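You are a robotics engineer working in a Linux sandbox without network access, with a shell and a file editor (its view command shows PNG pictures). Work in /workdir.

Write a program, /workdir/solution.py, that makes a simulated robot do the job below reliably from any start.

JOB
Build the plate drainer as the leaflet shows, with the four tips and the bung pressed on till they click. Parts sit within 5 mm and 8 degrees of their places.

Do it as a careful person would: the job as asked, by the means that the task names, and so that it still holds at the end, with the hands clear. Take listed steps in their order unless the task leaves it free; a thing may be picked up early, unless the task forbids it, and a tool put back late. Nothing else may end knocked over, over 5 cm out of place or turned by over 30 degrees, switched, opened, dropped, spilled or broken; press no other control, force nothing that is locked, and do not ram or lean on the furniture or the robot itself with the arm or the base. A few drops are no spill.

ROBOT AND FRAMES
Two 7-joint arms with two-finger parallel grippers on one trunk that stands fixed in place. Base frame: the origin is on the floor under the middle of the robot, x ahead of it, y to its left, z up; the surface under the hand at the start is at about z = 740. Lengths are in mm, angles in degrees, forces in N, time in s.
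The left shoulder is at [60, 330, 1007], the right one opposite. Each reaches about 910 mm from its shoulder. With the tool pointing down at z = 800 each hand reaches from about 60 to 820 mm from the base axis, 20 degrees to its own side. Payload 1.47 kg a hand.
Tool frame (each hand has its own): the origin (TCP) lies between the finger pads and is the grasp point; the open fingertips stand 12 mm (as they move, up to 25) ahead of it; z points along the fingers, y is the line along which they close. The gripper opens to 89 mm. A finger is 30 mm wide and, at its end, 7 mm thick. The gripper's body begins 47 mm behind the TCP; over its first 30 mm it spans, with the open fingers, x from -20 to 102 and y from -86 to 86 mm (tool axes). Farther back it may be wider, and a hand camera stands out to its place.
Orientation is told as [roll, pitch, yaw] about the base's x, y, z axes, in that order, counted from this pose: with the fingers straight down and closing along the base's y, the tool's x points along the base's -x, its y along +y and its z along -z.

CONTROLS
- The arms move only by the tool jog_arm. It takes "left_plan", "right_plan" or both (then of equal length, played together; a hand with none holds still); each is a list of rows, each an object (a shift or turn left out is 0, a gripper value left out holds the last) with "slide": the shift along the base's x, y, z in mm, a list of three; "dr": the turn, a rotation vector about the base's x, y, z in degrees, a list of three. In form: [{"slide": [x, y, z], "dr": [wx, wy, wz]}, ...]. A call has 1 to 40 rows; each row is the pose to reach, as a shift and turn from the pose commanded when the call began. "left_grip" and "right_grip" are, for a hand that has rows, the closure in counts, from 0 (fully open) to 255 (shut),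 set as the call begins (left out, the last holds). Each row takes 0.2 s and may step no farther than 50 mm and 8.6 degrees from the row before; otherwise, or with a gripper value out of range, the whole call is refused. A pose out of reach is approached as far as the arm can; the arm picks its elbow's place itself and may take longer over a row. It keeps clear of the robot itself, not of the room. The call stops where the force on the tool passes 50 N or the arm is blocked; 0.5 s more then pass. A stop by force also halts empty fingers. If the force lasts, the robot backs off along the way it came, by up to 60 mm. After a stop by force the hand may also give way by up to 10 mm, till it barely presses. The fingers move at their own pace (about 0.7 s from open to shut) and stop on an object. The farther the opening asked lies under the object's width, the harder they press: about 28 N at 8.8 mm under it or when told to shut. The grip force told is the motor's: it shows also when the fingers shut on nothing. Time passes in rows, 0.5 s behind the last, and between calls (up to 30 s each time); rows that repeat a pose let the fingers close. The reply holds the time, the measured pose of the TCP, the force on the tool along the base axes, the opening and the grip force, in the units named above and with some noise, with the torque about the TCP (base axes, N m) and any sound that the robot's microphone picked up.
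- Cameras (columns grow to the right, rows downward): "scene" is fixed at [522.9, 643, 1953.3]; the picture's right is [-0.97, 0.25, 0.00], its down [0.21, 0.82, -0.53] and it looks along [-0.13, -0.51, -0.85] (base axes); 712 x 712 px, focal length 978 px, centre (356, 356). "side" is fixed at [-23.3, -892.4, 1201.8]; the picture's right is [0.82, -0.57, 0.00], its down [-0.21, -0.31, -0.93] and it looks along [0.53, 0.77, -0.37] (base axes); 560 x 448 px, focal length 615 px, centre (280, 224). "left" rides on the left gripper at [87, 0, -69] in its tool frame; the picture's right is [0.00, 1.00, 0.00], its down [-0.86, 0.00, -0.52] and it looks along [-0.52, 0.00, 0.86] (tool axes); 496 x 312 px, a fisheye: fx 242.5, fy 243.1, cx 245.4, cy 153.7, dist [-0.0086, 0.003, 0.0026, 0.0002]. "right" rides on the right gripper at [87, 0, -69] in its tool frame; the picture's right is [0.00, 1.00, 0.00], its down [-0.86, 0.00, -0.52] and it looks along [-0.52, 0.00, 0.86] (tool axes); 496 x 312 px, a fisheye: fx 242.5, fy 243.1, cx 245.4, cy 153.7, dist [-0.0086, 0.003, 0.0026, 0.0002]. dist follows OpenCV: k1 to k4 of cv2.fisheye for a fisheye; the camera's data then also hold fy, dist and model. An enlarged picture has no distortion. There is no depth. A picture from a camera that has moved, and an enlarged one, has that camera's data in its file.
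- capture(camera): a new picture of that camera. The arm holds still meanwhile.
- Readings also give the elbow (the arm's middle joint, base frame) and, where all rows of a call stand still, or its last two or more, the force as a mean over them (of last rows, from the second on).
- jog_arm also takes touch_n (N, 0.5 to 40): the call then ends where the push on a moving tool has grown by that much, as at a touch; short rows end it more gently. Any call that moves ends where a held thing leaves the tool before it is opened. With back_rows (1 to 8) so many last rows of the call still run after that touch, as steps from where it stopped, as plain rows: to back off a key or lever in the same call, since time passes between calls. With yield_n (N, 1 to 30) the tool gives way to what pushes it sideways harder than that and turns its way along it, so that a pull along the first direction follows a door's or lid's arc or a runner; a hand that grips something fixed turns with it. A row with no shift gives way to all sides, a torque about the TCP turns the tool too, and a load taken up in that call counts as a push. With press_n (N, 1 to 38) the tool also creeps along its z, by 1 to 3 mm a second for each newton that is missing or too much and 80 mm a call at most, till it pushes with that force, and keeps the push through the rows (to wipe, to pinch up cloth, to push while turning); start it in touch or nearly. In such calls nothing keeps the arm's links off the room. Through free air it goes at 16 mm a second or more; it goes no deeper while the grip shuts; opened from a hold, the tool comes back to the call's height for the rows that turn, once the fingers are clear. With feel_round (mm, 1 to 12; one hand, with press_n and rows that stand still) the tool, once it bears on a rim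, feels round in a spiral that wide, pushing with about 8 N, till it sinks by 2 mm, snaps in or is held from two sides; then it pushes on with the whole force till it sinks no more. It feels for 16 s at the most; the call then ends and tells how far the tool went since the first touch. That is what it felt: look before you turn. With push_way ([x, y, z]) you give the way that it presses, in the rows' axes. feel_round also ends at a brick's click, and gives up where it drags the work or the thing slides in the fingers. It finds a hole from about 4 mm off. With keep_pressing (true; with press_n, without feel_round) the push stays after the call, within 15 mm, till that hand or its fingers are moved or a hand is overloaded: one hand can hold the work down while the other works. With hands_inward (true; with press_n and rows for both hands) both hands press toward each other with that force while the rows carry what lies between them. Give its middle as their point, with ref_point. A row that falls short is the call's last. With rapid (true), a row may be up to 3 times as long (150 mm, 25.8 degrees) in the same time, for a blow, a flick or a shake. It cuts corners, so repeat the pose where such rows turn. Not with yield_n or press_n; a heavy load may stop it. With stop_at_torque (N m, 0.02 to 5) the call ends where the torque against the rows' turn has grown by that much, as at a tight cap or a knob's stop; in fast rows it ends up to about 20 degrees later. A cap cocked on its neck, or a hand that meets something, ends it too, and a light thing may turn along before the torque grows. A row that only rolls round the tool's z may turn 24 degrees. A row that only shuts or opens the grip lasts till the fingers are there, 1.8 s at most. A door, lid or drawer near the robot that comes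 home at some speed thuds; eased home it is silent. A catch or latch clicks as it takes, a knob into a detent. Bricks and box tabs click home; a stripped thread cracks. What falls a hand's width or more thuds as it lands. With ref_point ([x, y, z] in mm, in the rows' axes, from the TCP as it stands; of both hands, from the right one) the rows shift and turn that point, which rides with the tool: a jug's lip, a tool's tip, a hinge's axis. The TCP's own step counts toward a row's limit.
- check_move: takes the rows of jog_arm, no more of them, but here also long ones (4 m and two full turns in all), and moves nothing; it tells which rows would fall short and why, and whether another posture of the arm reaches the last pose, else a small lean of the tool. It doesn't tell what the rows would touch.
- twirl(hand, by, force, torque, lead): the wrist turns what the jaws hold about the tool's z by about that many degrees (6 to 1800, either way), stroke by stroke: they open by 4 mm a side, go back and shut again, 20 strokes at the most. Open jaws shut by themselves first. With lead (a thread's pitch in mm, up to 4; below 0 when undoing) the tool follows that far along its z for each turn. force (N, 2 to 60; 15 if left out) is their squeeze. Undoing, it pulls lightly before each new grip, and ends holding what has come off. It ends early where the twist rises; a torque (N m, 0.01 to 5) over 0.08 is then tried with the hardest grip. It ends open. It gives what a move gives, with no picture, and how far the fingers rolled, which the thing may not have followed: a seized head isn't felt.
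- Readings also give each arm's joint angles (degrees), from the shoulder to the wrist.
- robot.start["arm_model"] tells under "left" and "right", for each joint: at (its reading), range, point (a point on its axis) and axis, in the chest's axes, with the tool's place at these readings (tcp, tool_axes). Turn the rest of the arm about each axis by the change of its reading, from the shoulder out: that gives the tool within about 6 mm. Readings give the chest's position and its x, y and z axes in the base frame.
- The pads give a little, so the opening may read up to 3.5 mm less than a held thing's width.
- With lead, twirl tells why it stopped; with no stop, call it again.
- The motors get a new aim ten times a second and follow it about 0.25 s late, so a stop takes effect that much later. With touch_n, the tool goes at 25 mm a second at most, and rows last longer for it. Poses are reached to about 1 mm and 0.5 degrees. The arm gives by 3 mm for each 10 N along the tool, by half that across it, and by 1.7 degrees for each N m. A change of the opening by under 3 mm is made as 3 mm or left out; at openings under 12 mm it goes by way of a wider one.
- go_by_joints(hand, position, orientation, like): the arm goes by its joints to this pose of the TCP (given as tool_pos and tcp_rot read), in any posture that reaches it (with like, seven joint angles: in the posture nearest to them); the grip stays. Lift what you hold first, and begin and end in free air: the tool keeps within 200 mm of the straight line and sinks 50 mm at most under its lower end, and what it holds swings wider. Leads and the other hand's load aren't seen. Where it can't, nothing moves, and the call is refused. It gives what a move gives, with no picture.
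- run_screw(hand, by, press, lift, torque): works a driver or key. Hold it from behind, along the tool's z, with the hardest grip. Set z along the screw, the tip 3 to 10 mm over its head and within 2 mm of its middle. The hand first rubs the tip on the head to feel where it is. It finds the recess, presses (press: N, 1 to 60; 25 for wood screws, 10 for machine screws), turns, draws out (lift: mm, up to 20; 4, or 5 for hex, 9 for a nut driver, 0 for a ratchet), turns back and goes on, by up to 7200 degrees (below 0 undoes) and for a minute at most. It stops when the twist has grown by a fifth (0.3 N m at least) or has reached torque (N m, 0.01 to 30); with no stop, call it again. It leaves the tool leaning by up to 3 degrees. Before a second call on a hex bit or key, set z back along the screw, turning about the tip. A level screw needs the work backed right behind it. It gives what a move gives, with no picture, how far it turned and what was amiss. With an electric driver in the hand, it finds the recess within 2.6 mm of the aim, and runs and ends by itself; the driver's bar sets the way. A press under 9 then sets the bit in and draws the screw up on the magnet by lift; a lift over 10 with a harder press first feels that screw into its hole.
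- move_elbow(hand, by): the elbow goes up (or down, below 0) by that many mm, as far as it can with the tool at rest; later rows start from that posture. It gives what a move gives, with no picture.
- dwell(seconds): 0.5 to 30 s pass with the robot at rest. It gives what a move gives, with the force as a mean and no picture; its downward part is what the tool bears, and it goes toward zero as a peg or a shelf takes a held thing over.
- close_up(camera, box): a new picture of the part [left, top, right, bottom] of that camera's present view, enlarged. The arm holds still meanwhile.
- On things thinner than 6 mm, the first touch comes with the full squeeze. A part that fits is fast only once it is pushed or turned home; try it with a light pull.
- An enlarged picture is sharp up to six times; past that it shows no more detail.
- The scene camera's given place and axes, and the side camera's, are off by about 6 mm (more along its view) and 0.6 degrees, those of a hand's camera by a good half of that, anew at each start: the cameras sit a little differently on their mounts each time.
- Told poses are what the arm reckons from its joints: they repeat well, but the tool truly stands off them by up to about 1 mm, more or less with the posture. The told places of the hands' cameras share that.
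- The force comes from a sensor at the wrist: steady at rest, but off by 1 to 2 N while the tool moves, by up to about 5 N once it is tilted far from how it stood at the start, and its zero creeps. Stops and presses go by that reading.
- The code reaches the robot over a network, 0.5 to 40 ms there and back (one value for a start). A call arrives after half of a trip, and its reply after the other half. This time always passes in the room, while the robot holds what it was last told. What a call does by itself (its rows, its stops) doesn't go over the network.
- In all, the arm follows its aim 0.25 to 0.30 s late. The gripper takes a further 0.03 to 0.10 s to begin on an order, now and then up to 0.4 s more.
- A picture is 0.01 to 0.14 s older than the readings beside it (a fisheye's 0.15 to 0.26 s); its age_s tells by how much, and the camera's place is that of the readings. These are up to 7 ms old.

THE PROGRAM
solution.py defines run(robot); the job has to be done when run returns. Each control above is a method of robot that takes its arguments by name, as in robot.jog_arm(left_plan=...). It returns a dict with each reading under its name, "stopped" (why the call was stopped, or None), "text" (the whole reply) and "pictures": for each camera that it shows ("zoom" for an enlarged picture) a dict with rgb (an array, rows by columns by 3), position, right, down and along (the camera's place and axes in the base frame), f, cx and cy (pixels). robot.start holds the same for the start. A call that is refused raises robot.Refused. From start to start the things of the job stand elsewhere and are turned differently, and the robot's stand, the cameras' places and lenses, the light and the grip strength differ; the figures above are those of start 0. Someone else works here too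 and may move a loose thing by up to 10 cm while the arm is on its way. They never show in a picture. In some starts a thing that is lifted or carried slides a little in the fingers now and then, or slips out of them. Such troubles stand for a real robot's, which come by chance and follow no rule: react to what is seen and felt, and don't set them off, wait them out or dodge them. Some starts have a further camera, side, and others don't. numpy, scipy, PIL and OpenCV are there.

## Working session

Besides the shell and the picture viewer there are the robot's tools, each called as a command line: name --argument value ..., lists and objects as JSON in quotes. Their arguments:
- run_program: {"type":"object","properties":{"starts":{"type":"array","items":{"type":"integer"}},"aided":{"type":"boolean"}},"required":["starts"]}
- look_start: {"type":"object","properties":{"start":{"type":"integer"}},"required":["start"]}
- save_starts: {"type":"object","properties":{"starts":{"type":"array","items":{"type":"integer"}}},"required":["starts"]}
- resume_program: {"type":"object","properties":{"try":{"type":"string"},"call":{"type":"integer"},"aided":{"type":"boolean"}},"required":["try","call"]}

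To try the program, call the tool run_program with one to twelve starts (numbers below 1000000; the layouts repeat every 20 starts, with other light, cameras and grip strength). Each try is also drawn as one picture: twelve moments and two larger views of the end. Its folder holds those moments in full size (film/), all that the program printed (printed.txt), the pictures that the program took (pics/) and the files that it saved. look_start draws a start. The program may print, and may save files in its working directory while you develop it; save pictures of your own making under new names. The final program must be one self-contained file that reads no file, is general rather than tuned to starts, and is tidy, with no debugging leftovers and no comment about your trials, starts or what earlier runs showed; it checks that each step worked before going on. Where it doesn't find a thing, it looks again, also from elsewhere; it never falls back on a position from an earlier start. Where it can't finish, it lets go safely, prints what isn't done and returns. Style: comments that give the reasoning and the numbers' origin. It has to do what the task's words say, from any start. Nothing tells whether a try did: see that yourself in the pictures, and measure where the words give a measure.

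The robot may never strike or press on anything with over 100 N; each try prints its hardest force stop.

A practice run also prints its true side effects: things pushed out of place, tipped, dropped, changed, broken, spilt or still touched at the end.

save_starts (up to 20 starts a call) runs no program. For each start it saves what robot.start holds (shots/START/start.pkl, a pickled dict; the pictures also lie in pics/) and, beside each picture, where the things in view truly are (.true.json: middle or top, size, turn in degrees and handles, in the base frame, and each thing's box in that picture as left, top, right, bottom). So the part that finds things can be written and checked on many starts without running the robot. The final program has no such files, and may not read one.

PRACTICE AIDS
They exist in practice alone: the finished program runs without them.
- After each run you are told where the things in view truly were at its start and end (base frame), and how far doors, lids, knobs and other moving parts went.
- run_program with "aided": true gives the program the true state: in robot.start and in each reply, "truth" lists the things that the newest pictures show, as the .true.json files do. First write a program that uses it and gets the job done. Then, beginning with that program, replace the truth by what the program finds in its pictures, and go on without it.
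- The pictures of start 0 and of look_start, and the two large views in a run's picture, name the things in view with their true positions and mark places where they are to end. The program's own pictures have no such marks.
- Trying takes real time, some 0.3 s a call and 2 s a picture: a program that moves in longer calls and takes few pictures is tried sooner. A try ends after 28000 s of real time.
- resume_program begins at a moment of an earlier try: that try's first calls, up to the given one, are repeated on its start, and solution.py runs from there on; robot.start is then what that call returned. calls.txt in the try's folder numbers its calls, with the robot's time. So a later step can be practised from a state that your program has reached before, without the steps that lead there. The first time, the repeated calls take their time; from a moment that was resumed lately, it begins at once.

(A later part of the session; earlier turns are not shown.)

```bash
cd /workdir; cat src/p2c_hunt.py src/p3_hand.py src/p4_scene.py
```

```text
# ---------------------------------------------------------------- finding a part that fell

class Volume:
    """What several wide views show in the space round a place, without the things that are known.

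    Each voxel holds a matrix M, such that t M t tells how well an edge along t is seen there, and
    how much of the wanted colour is seen there.
    """
    STEP = 3.0

    def __init__(self, views, place, colour, known):
        self.corner = np.array([place[0] - 156, place[1] - 156, TABLE - 3])
        points = self.corner + self.STEP * np.moveaxis(np.indices((105, 105, 50)), 0, -1)
        total = weights = 0
        for view in views:
            pixels = np.float32(view.project(points)).reshape(105, -1, 2)
            layers = self.layers_of(view, colour, known)
            total = total + np.dstack([cv2.remap(layer, pixels, None, cv2.INTER_LINEAR) for layer in layers])
        total = total.reshape(105, 105, 50, -1)
        total = total[..., :-1] / np.maximum(total[..., -1:], 0.6 * len(views))
        self.edges, self.colour = total[..., :9].reshape(105, 105, 50, 3, 3), total[..., 9]

    @staticmethod
    def layers_of(view, colour, known):
        dx, dy, noise = slopes_of(view.rgb)
        xx, yy, xy = (cv2.GaussianBlur((a * b).sum(2), (0, 0), 0.8) for a, b in ((dx, dx), (dy, dy), (dx, dy)))
        clear = view.clear_of([])
        strength = clear * np.hypot(xx - yy, 2 * xy) / (xx + yy + (2 * noise) ** 2)
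        share = clear * colour_shares(view.rgb, view.hand.grey).get(colour, 0.0)
        for thing in known:
            for pixel in Outline(view, thing.kind.shape, thing.pose, thing.pose, []).pixels:
                cv2.circle(strength, np.rint(pixel).astype(int), 2, 0, -1)
            if thing.kind.colour == colour:
                cv2.fillConvexPoly(share, cv2.convexHull(np.rint(view.project(thing.points)).astype(np.int32)), 0)
        # An edge in the picture lies in a plane through the camera; M favours the directions in that plane.
        rays, angle = view.rays(), np.arctan2(2 * xy, xx - yy)[..., None] / 2
        normal = unit(np.cross(rays, np.gradient(rays, axis=0) * np.cos(angle) - np.gradient(rays, axis=1) * np.sin(angle)))
        matrix = strength[..., None, None] * (np.eye(3) - 3 * normal[..., None] * normal[..., None, :])
        layers = [*np.moveaxis(matrix.reshape(*strength.shape, 9), 2, 0), share, clear]
        return [cv2.GaussianBlur(np.float32(layer), (0, 0), 1.6) for layer in layers]

    def voxels(self, points):
        index = np.clip(np.rint((points - self.corner) / self.STEP).astype(int), 0, np.array(self.colour.shape) - 1)
        return tuple(np.moveaxis(index, -1, 0))

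    def score(self, shape, edges, poses):
        points, tangents = apply(poses, edges[:, :3]), edges[:, 3:6] @ np.swapaxes(poses[:, :3, :3], 1, 2)
        rim = points + edges[:, 6:] * unit(np.cross(tangents, Z))  # all views are from above
        score = np.einsum('npi,npij,npj->n', tangents, self.edges[self.voxels(rim)], tangents, optimize=True) / len(edges)
        middle = apply(poses, [shape.middle])
        score += 0.4 * self.colour[self.voxels(middle + 0.7 * (rim - middle))].mean(1)
        if norm(shape.middle) < 20:  # a small part is a blob of its colour with none round it
            score -= 0.6 * self.colour[self.voxels(middle + 20 * unit((rim - middle) * (1, 1, 0)))].mean(1)
        return score - 0.03 * np.maximum(TABLE - 2 - rim[..., 2].min(1), 0)

    def guesses(self, shape, count):
        """Lay the shape along strong edges in all ways, then improve the best poses by ever smaller random steps."""
        random = np.random.default_rng(0)
        edges = shape.edges[random.permutation(len(shape.edges))[:70]]
        strength = norm(self.edges, axis=(3, 4)) / 2.45 + 0.4 * self.colour
        peaks = np.argwhere((strength == maximum_filter(strength, 3)) & (strength > 0.1))
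        peaks = peaks[np.argsort(-strength[tuple(peaks.T)])[:300]]
        if not len(peaks):
            return []
        # Views from above leave the vertical always possible, so level directions get a head start.
        along = np.linalg.eigh(self.edges[tuple(peaks.T)] - 0.1 * np.outer(Z, Z))[1][..., 2]
        n = 40000
        peak, edge = random.integers(len(peaks), size=n), shape.edges[random.integers(len(shape.edges), size=n)]
        direction = unit(along[peak] * random.choice([-1, 1], (n, 1)) * np.c_[np.ones((n, 2)), random.integers(2, size=n)])
        turn = Rotation.from_rotvec(direction * random.uniform(0, 2 * np.pi, (n, 1))) \
            * Rotation.from_rotvec(np.pi * unit(direction + edge[:, 3:6]))
        middles = self.corner + self.STEP * peaks[peak] + turn.apply(shape.middle - edge[:, :3])

        def poses_of(turn, middles):
            poses = np.tile(np.eye(4), (len(middles), 1, 1))
            poses[:, :3, :3], poses[:, :3, 3] = turn.as_matrix(), middles - turn.apply(shape.middle)
            return poses

        score = self.score(shape, edges[:35], poses_of(turn, middles))
        for keep, shift in ((1000, 5), (500, 4), (250, 3), (200, 3), (150, 2), (100, 2), (100, 1), (100, 1)):
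            best = np.repeat(np.argsort(-score)[:keep], 16)
            step = shift * random.normal(size=(keep, 16, 6)) * random.random((keep, 16, 1))
            step[:, 0] = 0
            step = step.reshape(-1, 6)
            turn = turn[best] * Rotation.from_rotvec(step[:, 3:] / np.maximum(shape.reach, 8))
            middles = middles[best] + step[:, :3]
            score = self.score(shape, edges, poses_of(turn, middles))
            best = score.reshape(keep, 16).argmax(1) + 16 * np.arange(keep)
            turn, middles, score = turn[best], middles[best], score[best]
        poses, found = poses_of(turn, middles), []
        for k in np.argsort(-score):
            if len(found) < count and all(norm(middles[k] - middles[other]) > 10 for other in found):
                found.append(k)
        return [(score[k], poses[k]) for k in found]


def fit_fallen(kind, T, views, others, shift):
    """The best fit near `T`, of the part itself and of each way to lie that looks much the same."""
    shape = kind.shape
    if kind.twins is ANY_SIDE:
        T = pose(apply(T, shape.middle) - shape.middle)
    play = np.r_[(shift,) * 3, np.minimum(np.degrees(shift / shape.reach), 12)] * (1, 1, 1, 1, 1, kind.turns == 2)
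    fits = [Fit(shape, T @ kind.about_middle(turn), views, play, others=others) for turn in [(0, 0, 0), *kind.twins]]
    return max(fits, key=lambda fit: fit.support * (fit.seen > 12))


# ---------------------------------------------------------------- the arms

class Hand:
    """One arm with its gripper and camera. `state` holds the newest readings and is shared by both."""

    def __init__(self, robot, name, state):
        self.robot, self.name, self.state = robot, name, state
        model = robot.start['arm_model'][name]
        self.shoulder = np.add(state['chest position'], model['point'][0])
        self.side = 1 if name == 'left' else -1
        self.roll_sign = -np.sign(np.dot(model['axis'][6], model['tool_axes'][2]))
        picture = robot.start['pictures'].get(name) or robot.capture(camera=name)['pictures'][name]
        camera = pose(picture['position'])
        camera[:3, :3] = Rotation.from_matrix(np.transpose([picture[k] for k in ('right', 'down', 'along')])).as_matrix()
        self.mount, self.lens, self.aim = inv(self.pose) @ camera, picture, self.pose
        self.grey = np.array([168, 174, 190])  # how the base's floor shows, till it has been measured

    @property
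    def pose(self):
        T = pose(self.state[self.name + '_tool_pos'])
        T[:3, :3] = Rotation.from_euler('xyz', self.state[self.name + '_tcp_rot'], degrees=True).as_matrix() * (-1, 1, -1)
        return T

    @property
    def opening(self):
        return self.state[self.name + '_opening']

    @property
    def force(self):
        return np.array(self.state[self.name + '_ft_force'])

    def bearing(self, T):
        return np.degrees(np.arctan2(T[..., 1, 3] - self.shoulder[1], T[..., 0, 3] - self.shoulder[0]))

    def roll(self, T):
        """About what the last joint must turn: it is at mid range with the camera away from the shoulder."""
        return wrap(yaw_of(T @ DOWN) - self.bearing(T))

    def stretch(self, T):
        """Shoulder to wrist. By the arm model the wrist is 247 mm behind the TCP and 76 mm off the tool's axis."""
        own = np.einsum('...ji,...j->...i', T[..., :3, :3], self.shoulder - T[..., :3, 3])
        return np.hypot(norm(own[..., :2], axis=-1) - 76, own[..., 2] + 247)

    def effort(self, T):
        """A cost that grows toward the ends of the arm's reach (139 to 649 mm to the wrist) and of the wrist's turns."""
        stretch, roll, tilt = self.stretch(T), abs(self.roll(T)), tilt_of(T @ DOWN)
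        body = T[..., :2, 3] - 120 * T[..., :2, 2]
        apart = norm(body - self.shoulder[:2] * (1, -1), axis=-1)  # the other shoulder is in the way within 200 mm
        cost = (np.maximum(stretch - 560, 0) / 35) ** 2 + (np.maximum(330 - stretch, 0) / 45) ** 2 \
            + (np.maximum(300 - apart, 0) / 40) ** 2 + (roll / 105) ** 4 + (tilt / 55) ** 4
        return np.where((165 < stretch) & (stretch < 636) & (roll < 150) & (tilt < 95) & (apart > 220), cost, np.inf)

    def within_reach(self, T):
        """The pose, drawn toward the shoulder as far as need be."""
        T = T.copy()
        for _ in range(60):
            if self.stretch(T) > 628:
                T[:2, 3] += 0.015 * (self.shoulder - T[:3, 3])[:2]
        return T

    def call(self, control, **arguments):
        try:
            return getattr(self.robot, control)(**arguments)
        except self.robot.Refused as refusal:
            raise Trouble(f'{control} was refused: {refusal}') from None

    def plan_for(self, rows):
        plan = [{'slide': (T[:3, 3] - self.aim[:3, 3]).tolist(), 'dr': twist(T @ inv(self.aim))[3:].tolist()} for T in rows]
        return {self.name + '_plan': plan}

    def play(self, rows, opening=None, **options):
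        """One jog through these tool poses. Returns why it stopped, or None."""
        if opening is not None:
            options[self.name + '_grip'] = int(np.clip(round(255 * (1 - opening / 89.3)), 0, 255))
        self.state.update(self.call('jog_arm', **self.plan_for(rows), **options))
        # Rows count from the commanded pose, which is not told. Joint friction keeps the tool up to
        # 0.5 mm off it, either way; taking over half of each miss corrects that without hunting.
        miss = twist(inv(rows[-1]) @ self.pose)
        astray = self.state['stopped'] or 'press_n' in options or norm(miss) > 2.5
        self.aim = self.pose if astray else rows[-1] @ pose(miss[:3] / 2, miss[3:] / 2)
        return self.state['stopped']

    def numbers(self, goals):
        """Place, tilt and heading of the present aim and of each goal. Between these the tool moves evenly;
        the headings are counted on so that the wrist turns the way that its range allows."""
        near = self.bearing(self.aim) + self.roll_sign * self.state[self.name + '_joint angles'][6]
        headings = [near + wrap(yaw_of(self.aim @ DOWN) - near)] + [self.bearing(T) + self.roll(T) for T in goals]
        return np.array([np.r_[T[:3, 3], twist(flat(0, 0, 0, -yaw) @ T @ DOWN)[3:], yaw]
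                         for T, yaw in zip([self.aim, *goals], headings)])

    @staticmethod
    def pose_of(numbers):
        return flat(*numbers[:3], numbers[6]) @ pose(turn=numbers[3:6]) @ DOWN

    def rows_along(self, numbers, step, turn=8):
        """Evenly spaced rows along a line through the numbers, from behind the first to the last."""
        steps = np.diff(numbers, axis=0)
        counts = np.r_[0, np.cumsum(np.maximum(norm(steps[:, :3], axis=1) / step, norm(steps[:, 3:], axis=1) / turn) + 1e-6)]
        at = np.linspace(0, counts[-1], int(counts[-1]) + 2)[1:]
        return [self.pose_of(row) for row in np.transpose([np.interp(at, counts, column) for column in numbers.T])]

    def rows(self, goals, step, turn=8):
        """Through the goals in straight lines. The arm lags, so a repeated row keeps each corner."""
        numbers = self.numbers(goals)
        return [T for k, goal in enumerate(goals) for T in self.rows_along(numbers[k:k + 2], step, turn) + [goal]]

    def can_reach(self, goals):
        rows = self.rows(goals, 300, 45)
        return len(rows) > 40 or 'fall short' not in self.call('check_move', **self.plan_for(rows))['text']

    def follow(self, rows, opening=None, **options):
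        for k in range(0, len(rows), 21):  # 21 rows turn by less than 180 degrees
            if self.play(rows[k:k + 21], opening, **options):
                return self.state['stopped']
        return None

    def move(self, *goals, step=45.0, **options):
        return self.follow(self.rows(goals, step), **options)

    def travel(self, *goals, rows=None, **options):
        """A move through free air, which has to arrive."""
        stopped = self.follow(rows) if rows else self.move(*goals, **options)
        if not stopped and norm(self.pose[:3, 3] - goals[-1][:3, 3]) > 4:
            stopped = self.move(goals[-1], **options)
        if stopped or norm(self.pose[:3, 3] - goals[-1][:3, 3]) > 4:
            raise Trouble(f'the {self.name} hand did not arrive ({stopped or "out of reach"})')

    def grip(self, opening):
        self.play([self.aim] * 2, opening)

    def look(self, points=None):
        """A wide picture, or one enlarged (six times at most) to just hold these points."""
        if points is None:
            return View(self, self.call('capture', camera=self.name)['pictures'][self.name])
        wide = View(self, self.lens)
        pixels = np.clip(wide.project(points), 0, wide.size)
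        half = np.clip(np.ptp(pixels, axis=0).max() / 2 + 12, wide.size[0] / 12, wide.size[1] / 2)
        middle = np.clip((pixels.min(0) + pixels.max(0)) / 2, half, wide.size - half)
        box = [int(v) for v in (*(middle - half), *(middle + half))]
        return View(self, self.call('close_up', camera=self.name, box=box)['pictures']['zoom'])


# ---------------------------------------------------------------- what is on the table

CRUISE = TABLE + 143  # an empty hand travels above the tallest part, a prong with its tip (130 mm)


class Thing:
    """Something on the table. It goes along with its parent: a stand, the part it sits in, or a hand."""

    def __init__(self, kind, local, parent=None):
        self.kind, self.local, self.parent = kind, local, parent
        self.lost = False  # it is only somewhere near its pose
        self.fallen = False  # it lies or leans in some way of its own
        self.clicked = False
        self.grasp = None  # while it is held

    @property
    def pose(self):
        return self.local if self.parent is None else self.parent.pose @ self.local

    def put(self, T, parent):
        self.local, self.parent = T if parent is None else inv(parent.pose) @ T, parent

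    @property
    def points(self):
        return apply(self.pose, self.kind.shape.edges[:, :3])

    @property
    def middle(self):
        return apply(self.pose, self.kind.shape.middle)


@dataclass(eq=False)
class Seat:
    """Where a part belongs: `locals` on the parts of the seats in `bearers`, `depth` below where it first meets them."""
    kind: Kind
    bearers: list
    locals: list
    depth: float
    part: Thing = None

    @property
    def hosts(self):
        return [seat.part for seat in self.bearers]

    @property
    def pose(self):
        """Upright, even where the host leans: what counts is where the part goes in."""
        entries = [host.pose @ raised(local, self.depth) for host, local in zip(self.hosts, self.locals)]
        return raised(flat(*np.mean([T[:3, 3] for T in entries], axis=0), yaw_of(entries[0])), -self.depth)

    def take(self, part):
        self.part, part.parent, part.local, part.fallen = part, self.hosts[0], self.locals[0], False

    def holds(self, T):
        """Whether a part at `T` is in this seat: its foot within 3 mm, and leaning by no more than its play allows."""
        off = inv(self.pose) @ T @ self.kind.symmetries
        return ((norm(off[:, :3, 3], axis=1) < 3) & (tilt_of(off) < 5) & (abs(yaw_of(off)) < 8)).any()


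def leaflet_steps(base):
    """The seats of the leaflet's steps 2 to 8; the base of step 1 stays where it lies."""
    def in_base(kind, places, z, depth, yaw=0):
        return [Seat(kind, [Seat(BASE, [], [], 0, base)], [flat(x, y, z, yaw)], depth) for x, y in places]

    rails, prongs, holder = in_base(RAIL, RAIL_SEATS, FLOOR, 16), in_base(PRONG, SOCKETS, FLOOR, 22), in_base(HOLDER, [POCKET], FLOOR, 12, 90)
    return [rails,
            [Seat(HOOP, rails, [flat(x, -42, 0, 90), flat(x, 42, 0, 90)], 22) for x in RAIL_HOLES],
            in_base(BUNG, [DRAIN], 8.5, 9.5),
            prongs,
            [Seat(TIP, [prong], [flat(0, 0, 104)], 10) for prong in prongs],
            holder,
            [Seat(DIVIDER, holder, [flat(x, 0, 4.5, 90)], 82.5) for x in (-15, 15)]]


class Scene:
    def __init__(self):
        self.things, self.steps = [], []
        self.clutter = np.zeros(GRID.shape[:2], np.uint8)  # where something else lies
        self.safe = np.zeros(GRID.shape[:2], np.uint8)  # where there surely is table

    def known(self, *but):
        return [thing for thing in self.things if thing not in but and not thing.lost]

    def others(self, *but):
        return [(thing.kind.shape, thing.pose) for thing in self.known(*but)]

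    def held_by(self, hand):
        return next((thing for thing in self.things if thing.parent is hand), None)

    def loose(self, kind):
        fitted = [seat.part for seats in self.steps for seat in seats]
        return [thing for thing in self.things if thing.kind is kind and thing not in fitted]

    def map_table(self, views):
        """The table reaches at least as far as the things that stand on it. What is neither table nor kit is clutter."""
        paint(self.safe, np.vstack([thing.points for thing in self.things]), 1)
        table = overhead(views, Look(None, 0, 'grey', 0, 0), self.others())[..., 3]
        covered = np.zeros_like(self.safe)
        for thing in self.things:
            paint(covered, thing.points, 1)
        foreign = np.uint8(table < 0.35) * (1 - widened(covered, 20))
        self.clutter = cv2.morphologyEx(foreign, cv2.MORPH_OPEN, np.ones((2, 2)))

    def terrain(self, *but):
        """The height of everything; clutter is taken for 45 mm, more than the caps and rings next door have."""
        heights = np.float32(TABLE + 45 * self.clutter)
        boxes = np.vstack([apply(thing.pose, thing.kind.shape.boxes) for thing in self.known(*but)])
        for box in boxes[np.argsort(boxes[..., 2].max(1))]:
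            paint(heights, box, float(box[:, 2].max()))
        return heights

    def risk(self, *but):
        """How bad it would be to drop a part there: by walls and tall things, among hoops, or off the table."""
        terrain, tangle = self.terrain(*but), np.zeros_like(self.safe)
        for thing in self.known(*but):
            if thing.kind in (HOOP, LEAFLET):
                paint(tangle, thing.points, 1)
        layers = [(4.0, tangle, 20), (2.0, terrain > TABLE + 70, 50), (0.7, terrain > TABLE + 12, 15),
                  (1.5, 1 - self.safe, 35), (2.0, 1 - self.safe, 5)]
        return cv2.blur(sum(weight * widened(np.uint8(layer), by) for weight, layer, by in layers), (9, 9))

    def crowding(self, T, opening, but=None):
        """A cost for each thing within 14 mm of the hand; infinite if one would touch it."""
        points = apply(T, hand_bulk(opening))
        if points[:, 2].min() < TABLE + 1:
            return np.inf
        cost = 6.0 * read(self.clutter, points[points[:, 2] < TABLE + 45]).any()
        for thing in self.known(but):
            gap = gap_to(thing.kind.shape, apply(inv(thing.pose), points))
            if gap < 1.5:
                return np.inf
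            cost += ((14 - gap) / 6) ** 2
        return cost


def gap_to(shape, points):
    """The distance from the points to a shape, if it is under 14 mm."""
    near = points[((points > shape.bounds[0] - 14) & (points < shape.bounds[1] + 14)).all(1)]
    return min(shape.distance(near), 14) if len(near) else 14


def lift_needed(terrain, points):
    """By how much a set of points (or each of many sets) must rise to be above the terrain."""
    return (read(terrain, points) - points[..., 2]).max(-1)


def bulk_of(hand, part):
    """Points on a hand and on what it holds, in the tool frame."""
    points = hand_bulk(round(hand.opening))[::7]
    return points if part is None else np.vstack([points, apply(part.local, part.kind.shape.edges[::3, :3])])


def low_way(scene, hand, part, goal):
    """Rows that carry a part to `goal` 15 mm above all that is on the way.

    Of many curves it takes the one that is short, low and clear of bad places, so that a part that
    slips out does not fall far and can be picked up again.
    """
    ends, share = hand.numbers([goal]), np.linspace(0, 1, 41)[:, None]
    numbers = ends[0] + ramp(share, 0.15, 0.85) * (ends[1] - ends[0])
    bends = np.random.default_rng(0).normal(size=(2, 240, 1, 2)) * np.linspace(0, 220, 240)[:, None, None]
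    poses = np.tile([hand.pose_of(row) for row in numbers], (240, 1, 1, 1))
    poses[..., :2, 3] = ends[0, :2] + share * (ends[1] - ends[0])[:2] + 3 * share * (1 - share) * ((1 - share) * bends[0] + share * bends[1])
    poses[..., 2, 3] += 15 + lift_needed(widened(scene.terrain(part), 12), apply(poses, bulk_of(hand, part)))
    poses[..., 2, 3] = maximum_filter1d(poses[..., 2, 3], 5)  # the arm cuts corners
    carried = apply(poses @ part.local, part.kind.shape.boxes[[0, -1]].reshape(-1, 3))
    weight = 1 + (carried[..., 2].min(-1) - TABLE) / 50 + read(scene.risk(part), carried.mean(-2)) + np.minimum(hand.effort(poses), 200) / 4
    best = poses[(weight[:, 1:] * norm(np.diff(poses[..., :3, 3], axis=1), axis=2)).sum(1).argmin()]
    numbers[:, :3] = best[:, :3, 3]
    numbers[:3, 2], numbers[-3:, 2] = np.maximum(numbers[:3, 2], ends[0, 2]), np.maximum(numbers[-3:, 2], ends[1, 2])
    return (hand.rows_along(np.array([ends[0], numbers[0]]), 12) + [hand.pose_of(numbers[0])] + hand.rows_along(numbers, 22)
            + [hand.pose_of(numbers[-1])] + hand.rows_along(np.array([numbers[-1], ends[1]]), 18) + [goal])
```

```bash
cd /workdir; cat src/p5_plan.py
```

```text
# ---------------------------------------------------------------- choosing hand and grasp

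@dataclass
class Plan:
    """Who picks which part, and how. With `via`, the part is first brought to that pose: to be
    handed over to `taker` with the grasp `second`, or else to be set down."""
    cost: float
    hand: Hand = None
    part: Thing = None
    grasp: Grasp = None
    via: np.ndarray = None
    taker: Hand = None
    second: Grasp = None


def cheaper(*plans):
    return min(plans, key=lambda plan: plan.cost)


def cruising(T, points):
    """The pose straight above or below `T` at which these points in it clear everything."""
    return raised(T, CRUISE - apply(T, points)[:, 2].min())


# Fingertips this far past the pinched point, which lies this far beside the fingers' middle.
BITES = [(12, 0), (8, 0), (5, 0), (3, 0)] + [(bite, aside) for bite in (8, 5, 3) for aside in (12, -12)]
# Where the hands may meet, their fingertips' middle: the y axis runs from the right hand to the left.
MEETINGS = np.array([flat(x, y, 950, yaw) @ pose(turn=(0, spin, 0)) for x in (340, 410, 480) for y in (-100, 0, 100)
                     for yaw in (-25, 0, 25) for spin in range(0, 360, 30)])


class Planner:
    def __init__(self, scene, hands):
        self.scene, self.hands = scene, hands
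        self.failed = []  # (hand, tool pose) of picks that did not work

    def effort(self, hand, tools):
        """At these poses and on the way down to them."""
        above = tools.copy()
        above[..., 2, 3] = np.maximum(tools[..., 2, 3], CRUISE + 28)
        cost = np.maximum(hand.effort(tools), hand.effort(above))
        for T in [T for by, T in self.failed if by is hand]:
            cost = cost + 12 * ((norm(tools[..., :3, 3] - T[:3, 3], axis=-1) < 15) & (abs(tools - T)[..., :3, :3].max((-1, -2)) < 0.4))
        return cost

    def crowding(self, part, where, grasp):
        """On the hand's way in. The last 2 mm are left out: the fingertips may end on what bears the part."""
        cost, upright = 0, min(abs(where[2, 2]), where[2, :3] @ grasp.back) > 0.99
        for by in (0,) if upright else (0, 15, 35, 70):
            cost = max(cost, self.scene.crowding(raised(where @ grasp.backed(by), 2), grasp.opening, part))
            if cost == np.inf or gap_to(part.kind.shape, apply(grasp.backed(by), hand_bulk(grasp.opening))) < 1.5:
                return np.inf
        return cost

    def best_turn(self, hand, part, where, grasp):
        """The (cost, turn) that suits the hand best, of the turns that leave a part at `where` the same."""
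        turns, best = part.kind.symmetries, (np.inf, None)
        efforts = self.effort(hand, where @ turns @ grasp.tool)
        for k in np.argsort(efforts):
            if efforts[k] < best[0]:
                cost = efforts[k] + self.crowding(part, where, grasp.turned(turns[k]))
                best = (cost, turns[k]) if cost < best[0] else best
        return best

    def plan(self, seat):
        """Straight to the seat if that can be done, else by way of the other hand, else by way of a better place."""
        parts = self.scene.loose(seat.kind)
        if not parts:
            raise Trouble(f'no {seat.kind.name} is left')
        parts = [part for part in parts if part.fallen][:1] or parts

        @functools.cache
        def at_seat(hand, grasp):
            return grasp.cost + self.best_turn(hand, parts[0], seat.pose, grasp)[0]

        best = self.direct(parts, at_seat)
        if best.cost > 20:
            best = cheaper(best, self.by_other_hand(parts[0], at_seat))
        if best.hand is None:
            best = self.by_better_place(parts[0])
        if best.hand is None:
            raise Trouble(f'no hand can get at the {seat.kind.name}')
        return best

    def direct(self, parts, at_seat):
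        best = Plan(np.inf)
        for grasp, hand, part in itertools.product(parts[0].kind.grasps, self.hands, parts):
            # A parked hand has to change places first. A part at the end of a row comes out more freely.
            cost = 0.4 * (abs(hand.pose[1, 3]) > 480) + sum(norm(other.middle - part.middle) < 50 for other in parts)
            if cost + grasp.cost < best.cost and cost + at_seat(hand, grasp) < best.cost:
                more, turn = self.best_turn(hand, part, part.pose, grasp)
                if turn is not None:
                    best = cheaper(best, Plan(cost + at_seat(hand, grasp) + more, hand, part, grasp.turned(turn)))
        return best

    def pinches(self, part, hands):
        """Yields the ways to pick a part up as it lies, about in the order of their cost."""
        up, options = part.pose[2, :3], []
        for point, axis, width in part.kind.pinches:
            slope = axis @ up
            if abs(slope) < 0.65:
                back = unit(up - slope * axis)
                for side, lean, (bite, aside) in itertools.product((1, -1), (0, 15, -15, 30, -28, 45), BITES):
                    tool = frame(point, side * axis, -back) @ pose(turn=(0, lean, 0)) @ pose((aside, 0, bite - fingertip(width)))
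                    cost = (slope / 0.2) ** 2 + (lean / 20) ** 2 + abs(aside) / 8 + 8 / bite
                    options.append(Grasp(tool, width, width + 11, cost, back))
        tools = part.pose @ np.array([grasp.tool for grasp in options])
        fingers = apply(tools, [(x, 0, 25) for x in (-15.5, 15.5)])[..., 2].min(1)
        costs = np.array([self.effort(hand, tools) for hand in hands]) + [grasp.cost for grasp in options]
        costs[:, fingers < TABLE - 4] = np.inf
        for side, k in zip(*np.unravel_index(np.argsort(costs, axis=None)[:min(np.isfinite(costs).sum(), 1500)], costs.shape)):
            grasp = options[k]
            for variant in (grasp, replace(grasp, back=-grasp.tool[:3, 2]), replace(grasp, opening=grasp.width + 6, cost=2 + grasp.cost)):
                crowding = self.crowding(part, part.pose, variant)
                if crowding < np.inf:
                    yield costs[side, k], Plan(costs[side, k] + variant.cost - grasp.cost + crowding, hands[side], part, variant)
                    break

    def meeting(self, plan, taker, second, risk):
        """The plan, ending with a hand-over at the place that suits both arms best."""
        left, right = (plan.grasp, second)[::plan.hand.side]
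        across = unit(right.tool[:3, 2] - left.tool[:3, 2])
        up = unit(np.cross(across, np.cross(0.001 * left.tool[:3, 0] - left.tool[:3, 2], across)))  # also if they face each other
        poses = MEETINGS @ inv(frame((left.tool[:3, 3] + right.tool[:3, 3]) / 2, across, up))
        costs = plan.hand.effort(poses @ plan.grasp.tool) + taker.effort(poses @ second.tool) + read(risk, MEETINGS[:, :3, 3]) / 3
        return replace(plan, cost=plan.cost + costs.min(), via=poses[costs.argmin()], taker=taker, second=second)

    @staticmethod
    def fit_together(first, second):
        """Whether two hands can hold a part, and come and go along their fingers. Their bodies are known less well."""
        points, shape = hand_bulk(second.opening), hand_shape(first.opening)
        for one, two in ((0, 0), (0, 15), (15, 0), (0, 40), (40, 0)):
            placed = apply(inv(first.tool @ pose((0, 0, -one))) @ second.tool @ pose((0, 0, -two)), points)
            if gap_to(shape, placed) < 2 or gap_to(shape, placed[points[:, 2] < -20]) < 8:
                return False
        return True

    def by_other_hand(self, part, at_seat):
        """One hand picks the part up as it lies and holds it out; the other takes it as it has to go in."""
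        best, risk = Plan(np.inf), self.scene.risk(part)
        turns = part.kind.symmetries[::3 if part.kind.turns == 24 else 1]
        takers = {giver: taker for giver, taker in (self.hands, self.hands[::-1])
                  if min(at_seat(taker, grasp) for grasp in part.kind.grasps) < np.inf}
        for least, first in itertools.islice(self.pinches(part, list(takers)), 150 * bool(takers)):
            if least + 8 > best.cost:
                break
            taker = takers[first.hand]
            for grasp, turn in itertools.product(part.kind.grasps, turns):
                plan, second = replace(first, cost=first.cost + at_seat(taker, grasp) + 4), grasp.turned(turn)
                if plan.cost + 2 < best.cost and second.tool[:3, 2] @ first.grasp.tool[:3, 2] < 0.6:
                    plan = self.meeting(plan, taker, second, risk)
                    if plan.cost < best.cost and self.fit_together(first.grasp, second):
                        best = plan
        if best.hand is not None:
            points = [apply(grasp.tool, hand_bulk(grasp.opening)) for grasp in (best.grasp, best.second)]
            best.via = cruising(best.via, np.vstack([*points, part.kind.shape.edges[:, :3]]))
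        return best

    def by_better_place(self, part):
        best, spots = Plan(np.inf), self.free_spots(part)
        for least, plan in itertools.islice(self.pinches(part, self.hands), 100):
            if least + 8 > best.cost:
                break
            cost, where = self.resting_place(plan.hand, part, plan.grasp, spots)
            best = cheaper(best, replace(plan, cost=plan.cost + cost, via=where))
        return best

    def free_spots(self, part):
        """The terrain, and the places on it (with their costs) that have most room and that both hands reach well."""
        terrain = self.scene.terrain(part)
        room = CELL * cv2.distanceTransform(np.uint8(terrain <= TABLE) * self.scene.safe, cv2.DIST_L2, 5)[::8, ::8]
        places, room = GRID[::8, ::8][room > 12], room[room > 12]
        tools = np.array([[tool_pose((*place, TABLE + 30), heading) for heading in (-60, 0, 60)] for place in places])
        costs = 250 / room + read(self.scene.risk(part), places) + sum(np.minimum(hand.effort(tools).min(1), 8) for hand in self.hands)
        best = np.argsort(costs)[:16]
        return widened(terrain, 8), places[best], costs[best] - costs.min()

    def resting_place(self, hand, part, grasp, spots):
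        """The (cost, pose) at which to let go of a part so that it stands up, or at least lies on its side."""
        terrain, places, costs = spots
        shape = part.kind.shape
        poses = np.array([tool_pose((0, 0, 0), heading, lean) for heading in range(0, 360, 30)
                          for lean in (-28, -15, 0, 15, 30, 45, 55)]) @ inv(grasp.tool)
        own, points = shape.boxes.reshape(-1, 3), apply(grasp.tool, hand_bulk(grasp.opening)[::5])
        drop = np.maximum(apply(poses, own)[..., 2].min(1) - apply(poses, points)[..., 2].min(1), 0)
        poses[:, :2, 3] -= apply(poses, [shape.middle])[:, 0, :2]
        poses[:, 2, 3] += drop - apply(poses, own)[..., 2].min(1)
        poses = np.array([flat(*place, TABLE) @ poses for place in places])
        tilt = tilt_of(poses)
        outcome = np.interp(tilt, (0, 15, 40, 90, 110, 135), (0, 1, 8, 6, 7, 20)) if part.kind.look else abs(tilt - 90) / 10
        costs = costs[:, None] + self.effort(hand, poses @ grasp.tool) + outcome + drop / 3
        costs[lift_needed(terrain, apply(poses, np.vstack([points, shape.edges[::3, :3]]))) > 2] = np.inf
        return costs.min(), poses.reshape(-1, 4, 4)[costs.argmin()]

    def viewpoint(self, hand, target, azimuth):
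        """The (cost, tool pose) for a look at the target from above and from that side."""
        tools = np.array([cruising(tool_pose((0, 0, 0), heading, lean), [(-16, 0, 26)])
                          for heading in range(0, 360, 20) for lean in (0, 15, 30)])
        tools, radii = np.tile(tools, (4, 1, 1)), np.repeat([150, 110, 70, 20], len(tools))
        eyes = target[:2] + radii[:, None] * flat(0, 0, 0, azimuth)[:2, 0]
        tools[:, :2, 3] = eyes - (tools @ hand.mount)[:, :2, 3]
        cameras = tools @ hand.mount
        aside = np.degrees(np.arccos((unit(target - cameras[:, :3, 3]) * cameras[:, :3, 2]).sum(1)))
        costs = hand.effort(tools) / 2 + (aside / 18) ** 2 + (150 - radii) / 25
        return next(((costs[k], tools[k]) for k in np.argsort(costs)
                     if costs[k] < 15 and self.scene.crowding(tools[k], 89) < 2.5), (15, None))
```

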